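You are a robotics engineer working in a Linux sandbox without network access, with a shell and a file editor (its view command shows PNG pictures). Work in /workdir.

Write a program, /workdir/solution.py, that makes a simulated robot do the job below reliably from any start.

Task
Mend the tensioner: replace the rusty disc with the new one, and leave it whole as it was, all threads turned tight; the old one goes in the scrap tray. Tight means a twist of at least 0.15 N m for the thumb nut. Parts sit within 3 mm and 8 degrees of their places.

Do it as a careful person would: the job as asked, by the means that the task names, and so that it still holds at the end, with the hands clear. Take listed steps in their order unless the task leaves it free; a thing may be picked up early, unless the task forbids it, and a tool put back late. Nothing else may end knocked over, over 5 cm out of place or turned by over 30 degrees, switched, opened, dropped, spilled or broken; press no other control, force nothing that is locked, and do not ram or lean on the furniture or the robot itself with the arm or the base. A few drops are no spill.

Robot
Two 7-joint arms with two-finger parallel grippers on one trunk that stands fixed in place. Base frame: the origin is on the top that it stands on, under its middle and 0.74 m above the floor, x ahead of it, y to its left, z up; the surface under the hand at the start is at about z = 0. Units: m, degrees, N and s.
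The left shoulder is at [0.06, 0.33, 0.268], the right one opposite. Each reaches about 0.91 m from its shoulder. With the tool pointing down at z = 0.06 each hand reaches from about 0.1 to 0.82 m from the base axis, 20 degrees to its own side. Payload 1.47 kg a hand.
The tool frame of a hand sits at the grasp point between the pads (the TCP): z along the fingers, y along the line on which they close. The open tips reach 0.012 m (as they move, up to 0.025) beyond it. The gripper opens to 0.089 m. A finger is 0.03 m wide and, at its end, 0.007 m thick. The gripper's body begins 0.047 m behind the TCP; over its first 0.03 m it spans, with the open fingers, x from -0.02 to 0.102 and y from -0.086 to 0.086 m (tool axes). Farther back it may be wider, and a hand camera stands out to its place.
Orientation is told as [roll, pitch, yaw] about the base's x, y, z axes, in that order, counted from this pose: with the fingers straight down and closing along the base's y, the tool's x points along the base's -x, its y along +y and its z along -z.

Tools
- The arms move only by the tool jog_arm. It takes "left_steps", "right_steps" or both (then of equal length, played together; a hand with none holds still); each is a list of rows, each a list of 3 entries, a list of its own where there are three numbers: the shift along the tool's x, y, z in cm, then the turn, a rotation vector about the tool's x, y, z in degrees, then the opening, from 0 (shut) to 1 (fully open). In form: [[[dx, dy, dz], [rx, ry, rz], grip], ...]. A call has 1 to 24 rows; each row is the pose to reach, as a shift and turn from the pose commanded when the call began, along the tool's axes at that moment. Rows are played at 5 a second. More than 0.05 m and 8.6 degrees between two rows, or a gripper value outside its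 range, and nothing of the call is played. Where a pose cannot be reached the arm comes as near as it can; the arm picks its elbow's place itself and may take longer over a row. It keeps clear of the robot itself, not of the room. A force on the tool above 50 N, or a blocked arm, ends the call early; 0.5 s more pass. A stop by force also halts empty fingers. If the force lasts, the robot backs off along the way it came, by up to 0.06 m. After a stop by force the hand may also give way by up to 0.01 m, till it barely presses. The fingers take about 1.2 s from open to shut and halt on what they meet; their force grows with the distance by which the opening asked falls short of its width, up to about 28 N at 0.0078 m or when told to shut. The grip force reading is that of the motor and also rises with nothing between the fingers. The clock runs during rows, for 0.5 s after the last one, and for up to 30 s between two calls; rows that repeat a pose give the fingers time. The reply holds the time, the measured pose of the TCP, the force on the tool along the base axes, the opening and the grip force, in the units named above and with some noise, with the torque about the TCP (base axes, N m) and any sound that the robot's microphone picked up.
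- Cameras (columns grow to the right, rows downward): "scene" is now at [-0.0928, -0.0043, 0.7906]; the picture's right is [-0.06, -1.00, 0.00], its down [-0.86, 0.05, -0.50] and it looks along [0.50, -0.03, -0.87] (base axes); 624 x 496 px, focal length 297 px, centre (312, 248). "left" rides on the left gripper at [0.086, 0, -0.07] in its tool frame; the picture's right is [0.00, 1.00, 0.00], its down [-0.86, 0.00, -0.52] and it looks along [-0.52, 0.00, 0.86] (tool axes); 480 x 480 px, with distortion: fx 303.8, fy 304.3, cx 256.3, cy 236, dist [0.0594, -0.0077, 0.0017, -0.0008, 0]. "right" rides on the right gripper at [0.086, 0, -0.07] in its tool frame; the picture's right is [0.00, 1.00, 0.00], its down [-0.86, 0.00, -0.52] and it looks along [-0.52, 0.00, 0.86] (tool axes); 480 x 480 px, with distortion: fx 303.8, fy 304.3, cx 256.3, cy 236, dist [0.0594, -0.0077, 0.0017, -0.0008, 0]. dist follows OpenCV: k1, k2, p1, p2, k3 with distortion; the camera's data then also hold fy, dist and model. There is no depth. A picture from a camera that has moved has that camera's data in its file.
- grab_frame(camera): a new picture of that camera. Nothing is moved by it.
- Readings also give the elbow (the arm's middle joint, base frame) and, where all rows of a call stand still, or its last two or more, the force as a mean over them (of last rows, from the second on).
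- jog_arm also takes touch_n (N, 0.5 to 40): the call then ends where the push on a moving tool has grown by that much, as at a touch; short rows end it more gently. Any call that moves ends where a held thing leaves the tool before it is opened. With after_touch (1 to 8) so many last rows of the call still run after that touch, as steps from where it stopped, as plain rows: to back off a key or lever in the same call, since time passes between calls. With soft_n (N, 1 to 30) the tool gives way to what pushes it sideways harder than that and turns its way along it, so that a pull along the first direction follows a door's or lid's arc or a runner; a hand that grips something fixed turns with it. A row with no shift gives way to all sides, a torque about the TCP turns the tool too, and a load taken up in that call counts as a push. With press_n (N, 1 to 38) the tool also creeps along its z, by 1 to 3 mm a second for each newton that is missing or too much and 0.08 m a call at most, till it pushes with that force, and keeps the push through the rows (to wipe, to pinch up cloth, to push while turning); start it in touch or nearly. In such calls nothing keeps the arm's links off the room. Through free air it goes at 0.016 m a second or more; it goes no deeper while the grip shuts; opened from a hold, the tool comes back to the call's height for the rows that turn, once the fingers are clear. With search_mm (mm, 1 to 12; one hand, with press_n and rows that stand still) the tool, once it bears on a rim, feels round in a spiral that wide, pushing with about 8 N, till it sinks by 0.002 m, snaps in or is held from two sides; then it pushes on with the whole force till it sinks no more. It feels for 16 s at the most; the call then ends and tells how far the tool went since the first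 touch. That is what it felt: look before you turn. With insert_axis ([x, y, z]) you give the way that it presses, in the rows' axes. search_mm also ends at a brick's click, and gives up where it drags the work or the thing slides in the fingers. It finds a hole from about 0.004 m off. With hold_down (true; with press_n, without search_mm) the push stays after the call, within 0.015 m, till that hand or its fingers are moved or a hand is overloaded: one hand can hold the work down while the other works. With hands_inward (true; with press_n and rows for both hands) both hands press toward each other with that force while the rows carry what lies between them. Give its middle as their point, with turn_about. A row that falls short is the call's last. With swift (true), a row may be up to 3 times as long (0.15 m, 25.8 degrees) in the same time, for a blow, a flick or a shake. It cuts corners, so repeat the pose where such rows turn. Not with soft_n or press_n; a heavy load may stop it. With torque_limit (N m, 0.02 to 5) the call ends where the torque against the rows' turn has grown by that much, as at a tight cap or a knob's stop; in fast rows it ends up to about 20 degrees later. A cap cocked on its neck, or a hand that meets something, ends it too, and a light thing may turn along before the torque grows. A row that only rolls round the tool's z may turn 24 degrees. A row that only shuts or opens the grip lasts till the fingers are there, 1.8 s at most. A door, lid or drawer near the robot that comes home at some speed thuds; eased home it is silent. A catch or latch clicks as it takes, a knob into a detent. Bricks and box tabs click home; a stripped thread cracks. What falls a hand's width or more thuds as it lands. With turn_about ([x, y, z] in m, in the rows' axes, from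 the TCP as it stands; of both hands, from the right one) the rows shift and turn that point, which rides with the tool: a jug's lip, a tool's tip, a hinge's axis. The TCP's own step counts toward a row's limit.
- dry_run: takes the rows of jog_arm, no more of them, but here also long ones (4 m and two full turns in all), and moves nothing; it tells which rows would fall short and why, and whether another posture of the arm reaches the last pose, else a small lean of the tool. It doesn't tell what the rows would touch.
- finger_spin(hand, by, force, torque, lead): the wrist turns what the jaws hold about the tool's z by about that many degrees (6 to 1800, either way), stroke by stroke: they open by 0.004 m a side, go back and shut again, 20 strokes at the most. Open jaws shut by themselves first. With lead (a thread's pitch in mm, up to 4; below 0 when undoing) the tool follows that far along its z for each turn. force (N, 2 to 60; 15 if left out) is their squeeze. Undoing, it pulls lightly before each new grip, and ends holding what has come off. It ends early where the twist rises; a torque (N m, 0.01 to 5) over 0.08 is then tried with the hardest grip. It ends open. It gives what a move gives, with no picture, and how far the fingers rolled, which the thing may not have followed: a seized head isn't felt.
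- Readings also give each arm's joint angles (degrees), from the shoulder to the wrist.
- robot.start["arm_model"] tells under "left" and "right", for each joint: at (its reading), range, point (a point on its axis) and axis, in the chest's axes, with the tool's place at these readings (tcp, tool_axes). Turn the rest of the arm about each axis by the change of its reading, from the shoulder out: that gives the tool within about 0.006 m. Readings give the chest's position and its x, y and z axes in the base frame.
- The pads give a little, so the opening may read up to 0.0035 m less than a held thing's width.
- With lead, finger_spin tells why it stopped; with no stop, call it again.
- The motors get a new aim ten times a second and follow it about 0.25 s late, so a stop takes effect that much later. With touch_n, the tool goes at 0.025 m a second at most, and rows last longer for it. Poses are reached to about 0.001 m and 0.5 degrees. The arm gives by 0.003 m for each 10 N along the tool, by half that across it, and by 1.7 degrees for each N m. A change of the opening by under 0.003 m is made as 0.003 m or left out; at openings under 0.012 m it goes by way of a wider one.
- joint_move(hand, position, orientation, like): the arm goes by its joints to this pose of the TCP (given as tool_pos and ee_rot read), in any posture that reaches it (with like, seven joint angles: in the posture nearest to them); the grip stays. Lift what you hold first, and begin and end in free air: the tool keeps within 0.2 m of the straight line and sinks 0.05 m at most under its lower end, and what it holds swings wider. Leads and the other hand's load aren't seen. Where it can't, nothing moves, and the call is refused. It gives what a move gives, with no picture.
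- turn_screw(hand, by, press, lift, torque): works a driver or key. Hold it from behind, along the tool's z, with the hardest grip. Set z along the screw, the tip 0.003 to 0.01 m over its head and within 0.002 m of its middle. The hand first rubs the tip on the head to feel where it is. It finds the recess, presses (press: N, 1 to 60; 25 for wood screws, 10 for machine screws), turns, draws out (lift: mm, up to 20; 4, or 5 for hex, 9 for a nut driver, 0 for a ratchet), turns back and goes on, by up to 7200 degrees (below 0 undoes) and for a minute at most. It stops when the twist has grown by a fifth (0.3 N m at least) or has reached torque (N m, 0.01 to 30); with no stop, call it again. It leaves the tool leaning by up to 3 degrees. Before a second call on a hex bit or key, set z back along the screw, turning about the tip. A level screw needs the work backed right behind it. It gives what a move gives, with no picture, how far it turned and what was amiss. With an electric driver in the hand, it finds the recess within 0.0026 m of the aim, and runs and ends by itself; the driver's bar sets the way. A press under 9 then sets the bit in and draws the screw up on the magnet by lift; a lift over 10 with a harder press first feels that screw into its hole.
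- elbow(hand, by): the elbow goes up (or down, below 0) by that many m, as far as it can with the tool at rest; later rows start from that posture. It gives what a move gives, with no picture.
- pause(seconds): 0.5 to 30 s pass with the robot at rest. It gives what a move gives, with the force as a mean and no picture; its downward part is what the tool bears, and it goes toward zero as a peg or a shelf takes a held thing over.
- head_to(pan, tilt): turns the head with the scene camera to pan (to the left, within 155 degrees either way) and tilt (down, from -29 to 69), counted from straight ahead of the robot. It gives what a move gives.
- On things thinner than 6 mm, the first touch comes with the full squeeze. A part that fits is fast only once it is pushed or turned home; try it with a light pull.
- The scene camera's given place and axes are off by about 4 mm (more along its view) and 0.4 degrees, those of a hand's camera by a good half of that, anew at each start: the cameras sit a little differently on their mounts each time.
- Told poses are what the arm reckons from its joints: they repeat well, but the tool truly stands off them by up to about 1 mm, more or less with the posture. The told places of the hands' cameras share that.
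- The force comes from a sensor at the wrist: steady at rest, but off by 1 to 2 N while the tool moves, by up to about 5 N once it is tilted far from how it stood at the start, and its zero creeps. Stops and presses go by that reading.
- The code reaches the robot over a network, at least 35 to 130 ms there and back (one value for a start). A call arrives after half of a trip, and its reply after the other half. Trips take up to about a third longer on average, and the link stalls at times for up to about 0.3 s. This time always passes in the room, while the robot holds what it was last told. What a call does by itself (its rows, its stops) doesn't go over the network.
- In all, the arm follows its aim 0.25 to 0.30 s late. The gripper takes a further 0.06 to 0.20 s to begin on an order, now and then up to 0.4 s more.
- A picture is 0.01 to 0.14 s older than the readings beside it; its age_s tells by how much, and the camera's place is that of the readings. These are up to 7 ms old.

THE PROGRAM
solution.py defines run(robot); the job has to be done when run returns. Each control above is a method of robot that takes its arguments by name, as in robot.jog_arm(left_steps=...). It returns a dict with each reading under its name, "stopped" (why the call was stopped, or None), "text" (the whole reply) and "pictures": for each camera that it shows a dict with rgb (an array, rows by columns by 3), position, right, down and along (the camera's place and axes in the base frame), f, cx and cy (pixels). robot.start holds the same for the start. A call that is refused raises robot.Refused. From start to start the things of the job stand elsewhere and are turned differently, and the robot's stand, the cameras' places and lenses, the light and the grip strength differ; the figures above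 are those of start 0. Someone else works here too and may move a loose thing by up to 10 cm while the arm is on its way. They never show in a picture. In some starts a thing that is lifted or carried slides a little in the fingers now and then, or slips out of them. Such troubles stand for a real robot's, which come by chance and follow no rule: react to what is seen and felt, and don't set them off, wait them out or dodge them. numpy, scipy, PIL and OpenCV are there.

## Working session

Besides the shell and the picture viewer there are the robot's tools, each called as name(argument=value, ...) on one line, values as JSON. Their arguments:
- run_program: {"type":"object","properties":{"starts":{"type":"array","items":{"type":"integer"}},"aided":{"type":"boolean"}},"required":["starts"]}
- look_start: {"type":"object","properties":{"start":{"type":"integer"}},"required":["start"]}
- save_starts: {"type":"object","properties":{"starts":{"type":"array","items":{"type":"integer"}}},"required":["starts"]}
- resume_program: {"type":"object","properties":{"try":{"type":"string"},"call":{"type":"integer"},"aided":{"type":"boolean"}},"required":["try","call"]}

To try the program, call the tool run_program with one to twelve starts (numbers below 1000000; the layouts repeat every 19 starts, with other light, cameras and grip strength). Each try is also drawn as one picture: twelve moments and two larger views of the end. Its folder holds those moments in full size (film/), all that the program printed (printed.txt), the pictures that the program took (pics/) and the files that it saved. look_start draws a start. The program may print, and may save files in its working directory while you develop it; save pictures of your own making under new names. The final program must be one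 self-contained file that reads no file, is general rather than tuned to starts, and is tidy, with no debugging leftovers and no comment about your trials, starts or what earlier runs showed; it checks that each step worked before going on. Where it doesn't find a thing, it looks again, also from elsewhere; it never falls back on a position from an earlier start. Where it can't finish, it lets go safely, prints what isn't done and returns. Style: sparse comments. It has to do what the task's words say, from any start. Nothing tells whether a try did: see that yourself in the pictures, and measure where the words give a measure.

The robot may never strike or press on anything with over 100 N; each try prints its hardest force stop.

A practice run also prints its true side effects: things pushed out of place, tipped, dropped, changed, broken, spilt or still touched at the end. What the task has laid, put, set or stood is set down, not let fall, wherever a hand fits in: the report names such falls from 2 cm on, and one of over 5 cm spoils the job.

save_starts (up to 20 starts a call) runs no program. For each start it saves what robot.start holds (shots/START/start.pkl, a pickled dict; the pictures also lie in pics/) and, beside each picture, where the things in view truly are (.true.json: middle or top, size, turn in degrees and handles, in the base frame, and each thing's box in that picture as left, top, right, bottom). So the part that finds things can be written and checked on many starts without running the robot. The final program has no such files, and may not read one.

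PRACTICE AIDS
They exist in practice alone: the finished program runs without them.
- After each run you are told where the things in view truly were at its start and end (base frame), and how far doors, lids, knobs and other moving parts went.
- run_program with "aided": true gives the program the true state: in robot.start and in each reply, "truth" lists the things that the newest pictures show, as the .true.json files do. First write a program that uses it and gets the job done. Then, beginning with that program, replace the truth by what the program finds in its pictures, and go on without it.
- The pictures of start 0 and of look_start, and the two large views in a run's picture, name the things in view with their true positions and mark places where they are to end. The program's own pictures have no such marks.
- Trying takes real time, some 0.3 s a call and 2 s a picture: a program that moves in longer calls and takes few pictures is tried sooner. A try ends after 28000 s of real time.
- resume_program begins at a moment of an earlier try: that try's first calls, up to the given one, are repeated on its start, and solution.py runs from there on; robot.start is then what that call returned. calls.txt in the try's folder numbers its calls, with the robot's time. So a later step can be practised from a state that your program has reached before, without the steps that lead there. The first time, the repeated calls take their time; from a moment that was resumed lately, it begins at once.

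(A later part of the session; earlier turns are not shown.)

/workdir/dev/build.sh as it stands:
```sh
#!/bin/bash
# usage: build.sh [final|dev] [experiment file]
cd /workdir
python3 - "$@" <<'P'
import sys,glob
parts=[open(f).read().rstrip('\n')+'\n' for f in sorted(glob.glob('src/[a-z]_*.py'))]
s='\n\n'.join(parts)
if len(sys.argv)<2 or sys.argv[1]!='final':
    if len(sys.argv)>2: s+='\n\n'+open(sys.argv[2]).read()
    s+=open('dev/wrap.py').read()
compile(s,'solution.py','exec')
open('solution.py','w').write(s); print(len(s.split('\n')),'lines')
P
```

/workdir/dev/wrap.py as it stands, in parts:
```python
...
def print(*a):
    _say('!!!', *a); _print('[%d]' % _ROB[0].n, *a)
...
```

run_program(starts=[1001,1002,1003,1004,1005,1006,1007,1008,1009,1010])

```text
start 1001: the program ran to its end; ended at 442 s after 251 calls; force stops 0; side effects: none; picture: runs/037_start1001/film.png
truly, at the start (base frame, m): tensioner block middle [0.222, 0.125, 0.048], turned -149.0 degrees; new disc middle [0.33, -0.054, 0.019], turned -102.0 degrees; number ring middle [0.222, 0.125, 0.082], turned -148.0 degrees; thumb nut middle [0.222, 0.125, 0.093], turned -149.0 degrees; scrap tray top [0.198, -0.033, 0.004], turned -90.0 degrees; tensioner leaflet middle [0.501, 0.181, 0.133], turned -92.0 degrees; spare disc holder middle [0.33, -0.054, 0.013], turned -102.0 degrees; patchwork strip middle [0.353, 0.587, 0.027], turned -90.0 degrees; short frame clamp middle [0.338, 0.412, 0.007], turned -102.0 degrees; scrap tray middle [0.198, -0.033, 0.009], turned -90.0 degrees; parts board middle [0.258, 0.257, 0.013], turned 0.0 degrees; long frame clamp middle [0.328, 0.762, 0.007], turned 4.0 degrees
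truly, at the end (base frame, m): tensioner block middle [0.222, 0.125, 0.048], turned -148.0 degrees; new disc middle [0.222, 0.124, 0.052], turned -103.0 degrees; spring cup middle [0.223, 0.125, 0.059], turned -149.0 degrees; tension spring middle [0.223, 0.125, 0.068], turned -149.0 degrees; number ring middle [0.222, 0.125, 0.082], turned -150.0 degrees; thumb nut middle [0.222, 0.125, 0.093], turned 94.0 degrees; rusty disc middle [0.199, -0.035, 0.007], turned -158.0 degrees; scrap tray top [0.198, -0.033, 0.004], turned -90.0 degrees; spare disc holder middle [0.33, -0.054, 0.013], turned -102.0 degrees; tensioner leaflet middle [0.501, 0.181, 0.133], turned -92.0 degrees; scrap tray middle [0.198, -0.033, 0.009], turned -90.0 degrees; parts board middle [0.258, 0.257, 0.013], turned 0.0 degrees

start 1002: the program ran to its end; ended at 438 s after 248 calls; force stops 0; side effects: none; picture: runs/037_start1002/film.png
truly, at the start (base frame, m): tensioner block middle [0.374, 0.084, 0.048], turned -125.0 degrees; new disc middle [0.346, -0.149, 0.019], turned -97.0 degrees; spring cup middle [0.373, 0.084, 0.059], turned -125.0 degrees; number ring middle [0.373, 0.084, 0.082], turned -125.0 degrees; thumb nut middle [0.374, 0.084, 0.093], turned -125.0 degrees; rusty disc middle [0.373, 0.084, 0.053], turned -125.0 degrees; scrap tray top [0.248, -0.083, 0.004], turned -90.0 degrees; tensioner leaflet middle [0.564, 0.076, 0.133], turned -94.0 degrees; parts board middle [0.308, 0.207, 0.013], turned 0.0 degrees; short frame clamp middle [0.388, 0.362, 0.007], turned -102.0 degrees; long frame clamp middle [0.248, 0.362, 0.007], turned -2.0 degrees; spare disc holder middle [0.346, -0.149, 0.013], turned -97.0 degrees; patchwork strip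 middle [0.403, 0.537, 0.027], turned -90.0 degrees; scrap tray middle [0.248, -0.083, 0.009], turned -90.0 degrees; border frame middle [0.263, 0.537, 0.018], turned -90.0 degrees
truly, at the end (base frame, m): tensioner block middle [0.374, 0.084, 0.048], turned -125.0 degrees; number ring middle [0.374, 0.085, 0.082], turned -125.0 degrees; thumb nut middle [0.374, 0.084, 0.093], turned 145.0 degrees; rusty disc middle [0.247, -0.084, 0.007], turned -134.0 degrees; scrap tray top [0.248, -0.083, 0.004], turned -90.0 degrees; tensioner leaflet middle [0.564, 0.076, 0.133], turned -94.0 degrees; scrap tray middle [0.248, -0.083, 0.009], turned -90.0 degrees; spare disc holder middle [0.346, -0.149, 0.013], turned -97.0 degrees; parts board middle [0.308, 0.207, 0.013], turned 0.0 degrees

start 1003: the program ran to its end; ended at 459 s after 254 calls; force stops 0; side effects: none; picture: runs/037_start1003/film.png
truly, at the start (base frame, m): tensioner block middle [0.313, 0.125, 0.048], turned -112.0 degrees; new disc middle [0.415, -0.009, 0.019], turned -61.0 degrees; number ring middle [0.313, 0.125, 0.082], turned -112.0 degrees; thumb nut middle [0.313, 0.125, 0.093], turned -112.0 degrees; scrap tray top [0.298, -0.033, 0.004], turned -90.0 degrees; short frame clamp middle [0.438, 0.412, 0.007], turned -102.0 degrees; patchwork strip middle [0.453, 0.587, 0.027], turned -90.0 degrees; long frame clamp middle [0.298, 0.412, 0.007], turned -2.0 degrees; border frame middle [0.313, 0.587, 0.018], turned -90.0 degrees; tensioner leaflet middle [0.599, 0.143, 0.133], turned -88.0 degrees; parts board middle [0.358, 0.257, 0.013], turned 0.0 degrees; spare disc holder middle [0.415, -0.009, 0.013], turned -61.0 degrees; scrap tray middle [0.298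, -0.033, 0.009], turned -90.0 degrees
truly, at the end (base frame, m): tensioner block middle [0.313, 0.126, 0.048], turned -113.0 degrees; new disc middle [0.313, 0.127, 0.052], turned -58.0 degrees; spring cup middle [0.313, 0.126, 0.059], turned -113.0 degrees; tension spring middle [0.314, 0.127, 0.068], turned -113.0 degrees; number ring middle [0.314, 0.126, 0.082], turned -113.0 degrees; thumb nut middle [0.313, 0.126, 0.093], turned -42.0 degrees; rusty disc middle [0.298, -0.034, 0.007], turned -122.0 degrees; scrap tray top [0.298, -0.033, 0.004], turned -90.0 degrees; scrap tray middle [0.298, -0.033, 0.009], turned -90.0 degrees; spare disc holder middle [0.415, -0.009, 0.013], turned -61.0 degrees; tensioner leaflet middle [0.599, 0.143, 0.133], turned -88.0 degrees; parts board middle [0.358, 0.257, 0.013], turned 0.0 degrees

start 1004: the program ran to its end; ended at 429 s after 249 calls; force stops 0; side effects: none; picture: runs/037_start1004/film.png
truly, at the start (base frame, m): tensioner block middle [0.352, 0.051, 0.048], turned -64.0 degrees; new disc middle [0.373, -0.117, 0.019], turned -90.0 degrees; spring cup middle [0.352, 0.051, 0.059], turned -64.0 degrees; number ring middle [0.352, 0.051, 0.082], turned -64.0 degrees; thumb nut middle [0.352, 0.051, 0.093], turned -64.0 degrees; rusty disc middle [0.352, 0.051, 0.053], turned -64.0 degrees; scrap tray top [0.248, -0.083, 0.004], turned -90.0 degrees; spare disc holder middle [0.373, -0.117, 0.013], turned -90.0 degrees; tensioner leaflet middle [0.545, 0.106, 0.133], turned -93.0 degrees; scrap tray middle [0.248, -0.083, 0.009], turned -90.0 degrees; parts board middle [0.308, 0.207, 0.013], turned 0.0 degrees; short frame clamp middle [0.388, 0.362, 0.007], turned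 -102.0 degrees; long frame clamp middle [0.248, 0.362, 0.007], turned -2.0 degrees; patchwork strip middle [0.403, 0.537, 0.027], turned -90.0 degrees
truly, at the end (base frame, m): tensioner block middle [0.351, 0.051, 0.048], turned -64.0 degrees; number ring middle [0.352, 0.051, 0.082], turned -64.0 degrees; thumb nut middle [0.351, 0.051, 0.093], turned -166.0 degrees; rusty disc middle [0.248, -0.084, 0.007], turned -74.0 degrees; scrap tray top [0.248, -0.083, 0.004], turned -90.0 degrees; tensioner leaflet middle [0.545, 0.106, 0.133], turned -93.0 degrees; scrap tray middle [0.248, -0.083, 0.009], turned -90.0 degrees; spare disc holder middle [0.373, -0.117, 0.013], turned -90.0 degrees; parts board middle [0.308, 0.207, 0.013], turned 0.0 degrees

start 1005: the program ran to its end; ended at 601 s after 326 calls; force stops 0; side effects: none; picture: runs/037_start1005/film.png
truly, at the start (base frame, m): tensioner block middle [0.352, 0.06, 0.048], turned -47.0 degrees; new disc middle [0.382, -0.112, 0.019], turned -65.0 degrees; spring cup middle [0.352, 0.06, 0.059], turned -47.0 degrees; number ring middle [0.352, 0.06, 0.082], turned -47.0 degrees; thumb nut middle [0.352, 0.06, 0.093], turned -47.0 degrees; rusty disc middle [0.352, 0.06, 0.053], turned -47.0 degrees; scrap tray top [0.248, -0.083, 0.004], turned -90.0 degrees; spare disc holder middle [0.382, -0.112, 0.013], turned -65.0 degrees; tensioner leaflet middle [0.555, 0.16, 0.133], turned -91.0 degrees; scrap tray middle [0.248, -0.083, 0.009], turned -90.0 degrees; parts board middle [0.308, 0.207, 0.013], turned 0.0 degrees; short frame clamp middle [0.388, 0.362, 0.007], turned -102.0 degrees; long frame clamp middle [0.248, 0.362, 0.007], turned -2.0 degrees; patchwork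 strip middle [0.403, 0.537, 0.027], turned -90.0 degrees; border frame middle [0.263, 0.537, 0.018], turned -90.0 degrees
truly, at the end (base frame, m): tensioner block middle [0.352, 0.06, 0.048], turned -47.0 degrees; number ring middle [0.352, 0.061, 0.082], turned -44.0 degrees; thumb nut middle [0.352, 0.06, 0.093], turned -164.0 degrees; rusty disc middle [0.247, -0.079, 0.007], turned -62.0 degrees; scrap tray top [0.248, -0.083, 0.004], turned -90.0 degrees; scrap tray middle [0.248, -0.083, 0.009], turned -90.0 degrees; spare disc holder middle [0.382, -0.112, 0.013], turned -65.0 degrees; tensioner leaflet middle [0.555, 0.16, 0.133], turned -91.0 degrees; parts board middle [0.308, 0.207, 0.013], turned 0.0 degrees

start 1006: the program ran to its end; ended at 885 s after 463 calls; force stops 0; side effects: none; picture: runs/037_start1006/film.png
truly, at the start (base frame, m): tensioner block middle [0.215, 0.118, 0.048], turned -68.0 degrees; new disc middle [0.429, -0.053, 0.019], turned -92.0 degrees; number ring middle [0.215, 0.118, 0.082], turned -68.0 degrees; thumb nut middle [0.215, 0.118, 0.093], turned -68.0 degrees; scrap tray top [0.298, -0.033, 0.004], turned -90.0 degrees; short frame clamp middle [0.438, 0.412, 0.007], turned -102.0 degrees; long frame clamp middle [0.298, 0.412, 0.007], turned -2.0 degrees; parts board middle [0.358, 0.257, 0.013], turned 0.0 degrees; patchwork strip middle [0.453, 0.587, 0.027], turned -90.0 degrees; tensioner leaflet middle [0.626, 0.128, 0.133], turned -88.0 degrees; border frame middle [0.313, 0.587, 0.018], turned -90.0 degrees; spare disc holder middle [0.429, -0.053, 0.013], turned -92.0 degrees; scrap tray middle [0.298, -0.033, 0.009], turned -90.0 degrees
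truly, at the end (base frame, m): tensioner block middle [0.218, 0.117, 0.048], turned -68.0 degrees; number ring middle [0.328, 0.155, 0.005], turned -40.0 degrees; thumb nut middle [0.218, 0.117, 0.093], turned 40.0 degrees; rusty disc middle [0.298, -0.033, 0.007], turned -77.0 degrees; scrap tray top [0.298, -0.033, 0.004], turned -90.0 degrees; scrap tray middle [0.298, -0.033, 0.009], turned -90.0 degrees; spare disc holder middle [0.429, -0.053, 0.013], turned -92.0 degrees; tensioner leaflet middle [0.626, 0.128, 0.133], turned -88.0 degrees; parts board middle [0.358, 0.257, 0.013], turned 0.0 degrees

start 1007: the program ran to its end; ended at 427 s after 249 calls; force stops 0; side effects: none; picture: runs/037_start1007/film.png
truly, at the start (base frame, m): tensioner block middle [0.32, 0.036, 0.048], turned -100.0 degrees; new disc middle [0.422, -0.098, 0.019], turned -79.0 degrees; spring cup middle [0.32, 0.036, 0.059], turned -100.0 degrees; number ring middle [0.32, 0.036, 0.082], turned -100.0 degrees; thumb nut middle [0.32, 0.036, 0.093], turned -100.0 degrees; rusty disc middle [0.32, 0.036, 0.053], turned -100.0 degrees; scrap tray top [0.298, -0.133, 0.004], turned -90.0 degrees; short frame clamp middle [0.438, 0.312, 0.007], turned -102.0 degrees; parts board middle [0.358, 0.157, 0.013], turned 0.0 degrees; long frame clamp middle [0.298, 0.312, 0.007], turned -2.0 degrees; patchwork strip middle [0.453, 0.487, 0.027], turned -90.0 degrees; tensioner leaflet middle [0.586, -0.079, 0.133], turned -90.0 degrees; spare disc holder middle [0.422, -0.098, 0.013], turned -79.0 degrees; scrap tray middle [0.298, -0.133, 0.009], turned -90.0 degrees; border frame middle [0.313, 0.487, 0.018], turned -90.0 degrees
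truly, at the end (base frame, m): tensioner block middle [0.32, 0.036, 0.048], turned -100.0 degrees; new disc middle [0.321, 0.036, 0.052], turned -80.0 degrees; spring cup middle [0.32, 0.036, 0.059], turned -100.0 degrees; tension spring middle [0.32, 0.034, 0.068], turned -92.0 degrees; number ring middle [0.32, 0.036, 0.082], turned -101.0 degrees; thumb nut middle [0.32, 0.036, 0.093], turned 139.0 degrees; rusty disc middle [0.3, -0.13, 0.007], turned -110.0 degrees; scrap tray top [0.298, -0.133, 0.004], turned -90.0 degrees; parts board middle [0.358, 0.157, 0.013], turned 0.0 degrees; spare disc holder middle [0.422, -0.098, 0.013], turned -79.0 degrees; scrap tray middle [0.298, -0.133, 0.009], turned -90.0 degrees; tensioner leaflet middle [0.586, -0.079, 0.133], turned -90.0 degrees; long frame clamp middle [0.298, 0.312, 0.007], turned -2.0 degrees; short frame clamp middle [0.438, 0.312, 0.007], turned -102.0 degrees

start 1008: the program ran to its end; ended at 1046 s after 561 calls; force stops 0; side effects: none; picture: runs/037_start1008/film.png
truly, at the start (base frame, m): tensioner block middle [0.179, 0.044, 0.048], turned -75.0 degrees; new disc middle [0.316, 0.081, 0.019], turned -63.0 degrees; number ring middle [0.179, 0.044, 0.082], turned -75.0 degrees; thumb nut middle [0.179, 0.044, 0.093], turned -75.0 degrees; scrap tray top [0.298, -0.033, 0.004], turned -90.0 degrees; scrap tray middle [0.298, -0.033, 0.009], turned -90.0 degrees; tensioner leaflet middle [0.599, 0.138, 0.133], turned -86.0 degrees; parts board middle [0.358, 0.257, 0.013], turned 0.0 degrees; spare disc holder middle [0.316, 0.081, 0.013], turned -63.0 degrees; short frame clamp middle [0.438, 0.412, 0.007], turned -102.0 degrees; long frame clamp middle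 [0.298, 0.412, 0.007], turned -2.0 degrees
truly, at the end (base frame, m): tensioner block middle [0.179, 0.044, 0.048], turned -75.0 degrees; new disc middle [0.18, 0.044, 0.052], turned -58.0 degrees; spring cup middle [0.18, 0.044, 0.059], turned -76.0 degrees; number ring middle [0.18, 0.044, 0.082], turned -76.0 degrees; thumb nut middle [0.179, 0.044, 0.093], turned 32.0 degrees; rusty disc middle [0.295, -0.034, 0.007], turned -86.0 degrees; scrap tray top [0.298, -0.033, 0.004], turned -90.0 degrees; spare disc holder middle [0.316, 0.081, 0.013], turned -63.0 degrees; scrap tray middle [0.298, -0.033, 0.009], turned -90.0 degrees; tensioner leaflet middle [0.599, 0.138, 0.133], turned -86.0 degrees; parts board middle [0.358, 0.257, 0.013], turned 0.0 degrees

start 1009: the program ran to its end; ended at 423 s after 245 calls; force stops 0; side effects: none; picture: runs/037_start1009/film.png
truly, at the start (base frame, m): tensioner block middle [0.396, 0.058, 0.048], turned -61.0 degrees; new disc middle [0.447, -0.103, 0.019], turned -93.0 degrees; spring cup middle [0.395, 0.058, 0.059], turned -61.0 degrees; tension spring middle [0.395, 0.058, 0.068], turned -61.0 degrees; number ring middle [0.395, 0.058, 0.082], turned -61.0 degrees; thumb nut middle [0.396, 0.058, 0.093], turned -61.0 degrees; rusty disc middle [0.395, 0.058, 0.053], turned -61.0 degrees; scrap tray top [0.298, -0.083, 0.004], turned -90.0 degrees; spare disc holder middle [0.447, -0.103, 0.013], turned -93.0 degrees; tensioner leaflet middle [0.618, 0.008, 0.133], turned -87.0 degrees; parts board middle [0.358, 0.207, 0.013], turned 0.0 degrees; scrap tray middle [0.298, -0.083, 0.009], turned -90.0 degrees; short frame clamp middle [0.438, 0.362, 0.007], turned -102.0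 degrees; long frame clamp middle [0.298, 0.362, 0.007], turned -2.0 degrees; patchwork strip middle [0.453, 0.537, 0.027], turned -90.0 degrees
truly, at the end (base frame, m): tensioner block middle [0.395, 0.058, 0.048], turned -61.0 degrees; new disc middle [0.396, 0.058, 0.052], turned -92.0 degrees; spring cup middle [0.396, 0.057, 0.059], turned -61.0 degrees; number ring middle [0.396, 0.058, 0.082], turned -61.0 degrees; thumb nut middle [0.395, 0.058, 0.093], turned -159.0 degrees; rusty disc middle [0.298, -0.082, 0.007], turned -71.0 degrees; scrap tray top [0.298, -0.083, 0.004], turned -90.0 degrees; scrap tray middle [0.298, -0.083, 0.009], turned -90.0 degrees; spare disc holder middle [0.447, -0.103, 0.013], turned -93.0 degrees; tensioner leaflet middle [0.618, 0.008, 0.133], turned -87.0 degrees; parts board middle [0.358, 0.207, 0.013], turned 0.0 degrees

start 1010: the program ran to its end; ended at 517 s after 295 calls; force stops 0; side effects: none; picture: runs/037_start1010/film.png
truly, at the start (base frame, m): tensioner block middle [0.328, 0.053, 0.048], turned -122.0 degrees; new disc middle [0.368, -0.12, 0.019], turned -80.0 degrees; spring cup middle [0.328, 0.053, 0.059], turned -122.0 degrees; number ring middle [0.328, 0.053, 0.082], turned -122.0 degrees; thumb nut middle [0.328, 0.053, 0.093], turned -122.0 degrees; rusty disc middle [0.328, 0.053, 0.053], turned -122.0 degrees; scrap tray top [0.248, -0.083, 0.004], turned -90.0 degrees; parts board middle [0.308, 0.207, 0.013], turned 0.0 degrees; short frame clamp middle [0.388, 0.362, 0.007], turned -102.0 degrees; tensioner leaflet middle [0.566, -0.018, 0.133], turned -87.0 degrees; spare disc holder middle [0.368, -0.12, 0.013], turned -80.0 degrees; scrap tray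 middle [0.248, -0.083, 0.009], turned -90.0 degrees; long frame clamp middle [0.248, 0.362, 0.007], turned -2.0 degrees; patchwork strip middle [0.403, 0.537, 0.027], turned -90.0 degrees
truly, at the end (base frame, m): tensioner block middle [0.328, 0.053, 0.048], turned -122.0 degrees; new disc middle [0.328, 0.052, 0.052], turned -83.0 degrees; spring cup middle [0.328, 0.052, 0.059], turned -122.0 degrees; tension spring middle [0.328, 0.052, 0.068], turned -122.0 degrees; number ring middle [0.329, 0.053, 0.082], turned -122.0 degrees; thumb nut middle [0.328, 0.053, 0.093], turned 153.0 degrees; rusty disc middle [0.246, -0.085, 0.007], turned -132.0 degrees; scrap tray top [0.248, -0.083, 0.004], turned -90.0 degrees; tensioner leaflet middle [0.566, -0.018, 0.133], turned -87.0 degrees; scrap tray middle [0.248, -0.083, 0.009], turned -90.0 degrees; spare disc holder middle [0.368, -0.12, 0.013], turned -80.0 degrees; parts board middle [0.308, 0.207, 0.013], turned 0.0 degrees
```

View /workdir/runs/037_start1006/film.png

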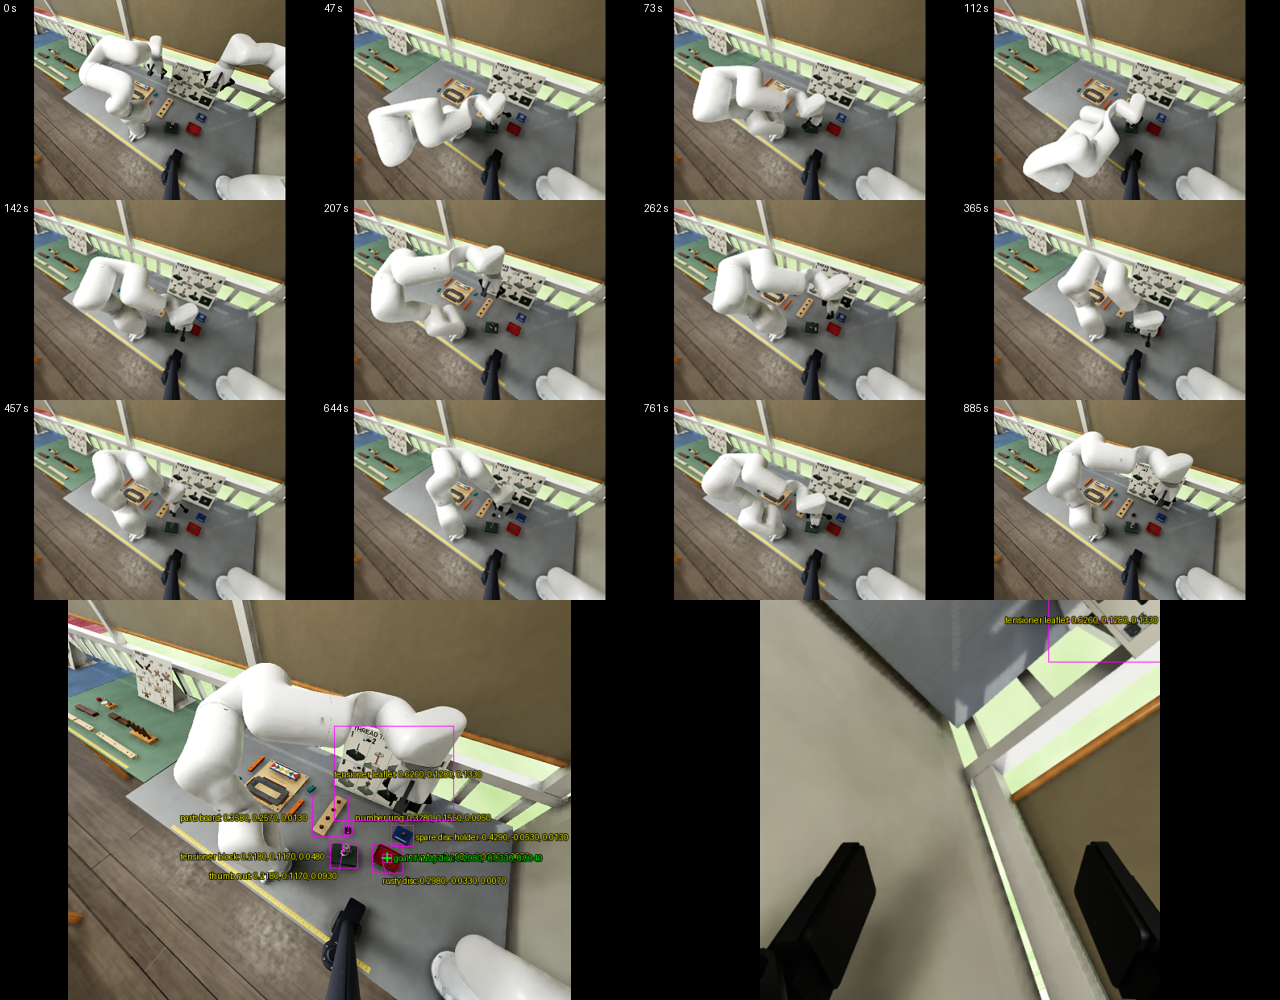

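```bash
cd /workdir && cat runs/037_start1006/printed.txt; head -3 runs/037_start1006/calls.txt | cut -c1-200; ls runs/037_start1006/pics | wc -l; bash dev/build.sh dev
```

```text
1 2.2 s joint_move
2 8.8 s joint_move
3 8.8 s grab_frame
172
1600 lines
```

run_program(starts=[1006,1008], aided=true)

```text
start 1006: the program ran to its end; ended at 435 s after 246 calls; force stops 0; side effects: none; picture: runs/038_start1006/film.png
truly, at the start (base frame, m): tensioner block middle [0.215, 0.118, 0.048], turned -68.0 degrees; new disc middle [0.429, -0.053, 0.019], turned -92.0 degrees; number ring middle [0.215, 0.118, 0.082], turned -68.0 degrees; thumb nut middle [0.215, 0.118, 0.093], turned -68.0 degrees; scrap tray top [0.298, -0.033, 0.004], turned -90.0 degrees; short frame clamp middle [0.438, 0.412, 0.007], turned -102.0 degrees; long frame clamp middle [0.298, 0.412, 0.007], turned -2.0 degrees; parts board middle [0.358, 0.257, 0.013], turned 0.0 degrees; patchwork strip middle [0.453, 0.587, 0.027], turned -90.0 degrees; tensioner leaflet middle [0.626, 0.128, 0.133], turned -88.0 degrees; border frame middle [0.313, 0.587, 0.018], turned -90.0 degrees; spare disc holder middle [0.429, -0.053, 0.013], turned -92.0 degrees; scrap tray middle [0.298, -0.033, 0.009], turned -90.0 degrees
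truly, at the end (base frame, m): tensioner block middle [0.215, 0.118, 0.048], turned -68.0 degrees; number ring middle [0.215, 0.117, 0.082], turned -68.0 degrees; thumb nut middle [0.215, 0.118, 0.093], turned -175.0 degrees; rusty disc middle [0.299, -0.033, 0.007], turned -77.0 degrees; scrap tray top [0.298, -0.033, 0.004], turned -90.0 degrees; scrap tray middle [0.298, -0.033, 0.009], turned -90.0 degrees; spare disc holder middle [0.429, -0.053, 0.013], turned -92.0 degrees; tensioner leaflet middle [0.626, 0.128, 0.133], turned -88.0 degrees; parts board middle [0.358, 0.257, 0.013], turned 0.0 degrees
END 435.1 True tight True scrapped True

start 1008: the program ran to its end; ended at 443 s after 256 calls; force stops 0; side effects: none; picture: runs/038_start1008/film.png
truly, at the start (base frame, m): tensioner block middle [0.179, 0.044, 0.048], turned -75.0 degrees; new disc middle [0.316, 0.081, 0.019], turned -63.0 degrees; number ring middle [0.179, 0.044, 0.082], turned -75.0 degrees; thumb nut middle [0.179, 0.044, 0.093], turned -75.0 degrees; scrap tray top [0.298, -0.033, 0.004], turned -90.0 degrees; scrap tray middle [0.298, -0.033, 0.009], turned -90.0 degrees; tensioner leaflet middle [0.599, 0.138, 0.133], turned -86.0 degrees; parts board middle [0.358, 0.257, 0.013], turned 0.0 degrees; spare disc holder middle [0.316, 0.081, 0.013], turned -63.0 degrees; short frame clamp middle [0.438, 0.412, 0.007], turned -102.0 degrees; long frame clamp middle [0.298, 0.412, 0.007], turned -2.0 degrees
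truly, at the end (base frame, m): tensioner block middle [0.179, 0.044, 0.048], turned -75.0 degrees; new disc middle [0.179, 0.044, 0.052], turned -54.0 degrees; spring cup middle [0.179, 0.044, 0.059], turned -76.0 degrees; number ring middle [0.18, 0.044, 0.082], turned -75.0 degrees; thumb nut middle [0.179, 0.044, 0.093], turned 166.0 degrees; rusty disc middle [0.295, -0.034, 0.007], turned -85.0 degrees; scrap tray top [0.298, -0.033, 0.004], turned -90.0 degrees; spare disc holder middle [0.316, 0.081, 0.013], turned -63.0 degrees; scrap tray middle [0.298, -0.033, 0.009], turned -90.0 degrees; tensioner leaflet middle [0.599, 0.138, 0.133], turned -86.0 degrees; parts board middle [0.358, 0.257, 0.013], turned 0.0 degrees
END 443.0 True tight True scrapped True
```

```bash
cd /workdir && python3 - <<'P'
import glob,json,cv2,numpy as np
d='runs/037_start1006'
calls=[l.split() for l in open(d+'/calls.txt')]
g=[c for c in calls if c[-1]=='grab_frame' or 'grab_frame' in c]
fs=sorted(glob.glob(d+'/pics/*_left.png')); print(len(g),len(fs),fs[:2])
fs=fs[len(fs)-len(g):]
out=[]
for c,f in zip(g,fs):
    p=json.load(open(f[:-4]+'.json')); a=np.array([p['right'],p['down'],p['along']])
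    # TCP from the camera
    z=-0.52*a[1]+0.86*a[2]; x=-0.86*a[1]-0.52*a[2]; tcp=np.array(p['position'])-0.086*x+0.07*z
    out.append((int(c[0]),f,tcp))
print(' '.join('%d:%d,%d,%d'%(n,*(t*1000)) for n,f,t in out[11:]))
import pickle; pickle.dump(out,open('/tmp/o1006.pkl','wb'))
P
```

```text
83 84 ['runs/037_start1006/pics/000_left.png', 'runs/037_start1006/pics/004_left.png']
30:215,118,135 81:193,54,116 84:201,28,60 87:227,37,60 90:218,63,60 93:340,19,300 96:230,49,300 98:300,-140,300 101:259,-119,299 103:259,140,300 107:300,200,300 110:191,97,116 113:202,72,59 116:227,82,107 119:216,107,59 124:215,88,116 127:227,64,60 130:251,76,60 133:240,100,116 138:215,118,135 144:328,129,77 149:328,130,60 152:215,119,135 158:208,6,77 163:208,6,60 166:215,117,135 173:298,-31,55 178:298,-31,64 182:428,-51,59 187:429,-52,37 191:215,118,135 197:215,118,135 201:208,5,58 206:208,5,28 209:216,118,135 215:216,118,136 219:328,130,58 224:328,130,27 227:216,118,135 232:215,118,135 236:194,94,116 239:205,69,60 242:230,79,107 245:219,104,60 266:312,149,60 269:332,130,60 272:351,150,60 275:331,169,60 281:334,159,58 286:334,159,36 291:215,117,135 293:216,116,135 299:329,145,78 301:210,3,78 306:210,3,60 310:192,12,59 313:199,-13,60 316:225,-6,60 319:219,19,60 345:325,113,60 348:343,92,59 351:362,111,60 354:344,131,59 377:312,149,60 380:331,130,60 383:350,150,60 386:331,169,59 392:333,151,58 397:333,151,36 402:217,116,135 459:218,117,136 461:299,-31,135
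```

```bash
cd /workdir && cat > dev/mont2.py <<'P'
import pickle,sys,cv2,numpy as np
out={n:f for n,f,t in pickle.load(open(sys.argv[1],'rb'))}
ims=[]
for n in sys.argv[2:]:
    im=cv2.imread('/workdir/'+out[int(n)])[90:410,96:416].copy(); im=cv2.resize(im,(300,300),interpolation=cv2.INTER_AREA)
    cv2.putText(im,n,(4,18),0,0.6,(0,255,255),2); ims.append(im)
while len(ims)%4: ims.append(ims[0]*0)
cv2.imwrite('/workdir/v/a.png',np.vstack([np.hstack(ims[i:i+4]) for i in range(0,len(ims),4)]))
P
python3 dev/mont2.py /tmp/o1006.pkl 215 219 224 227 232 245 266 281 286 291 299 459; sed -n '224,233p' runs/037_start1006/calls.txt | tr '\n' ';'
```

```text
224 395.5 s grab_frame;225 396.9 s jog_arm;226 400.8 s jog_arm;227 400.8 s grab_frame;228 401.9 s jog_arm;229 406.1 s jog_arm;230 407.3 s jog_arm;231 408.3 s jog_arm;232 408.4 s grab_frame;233 410.0 s jog_arm;
```

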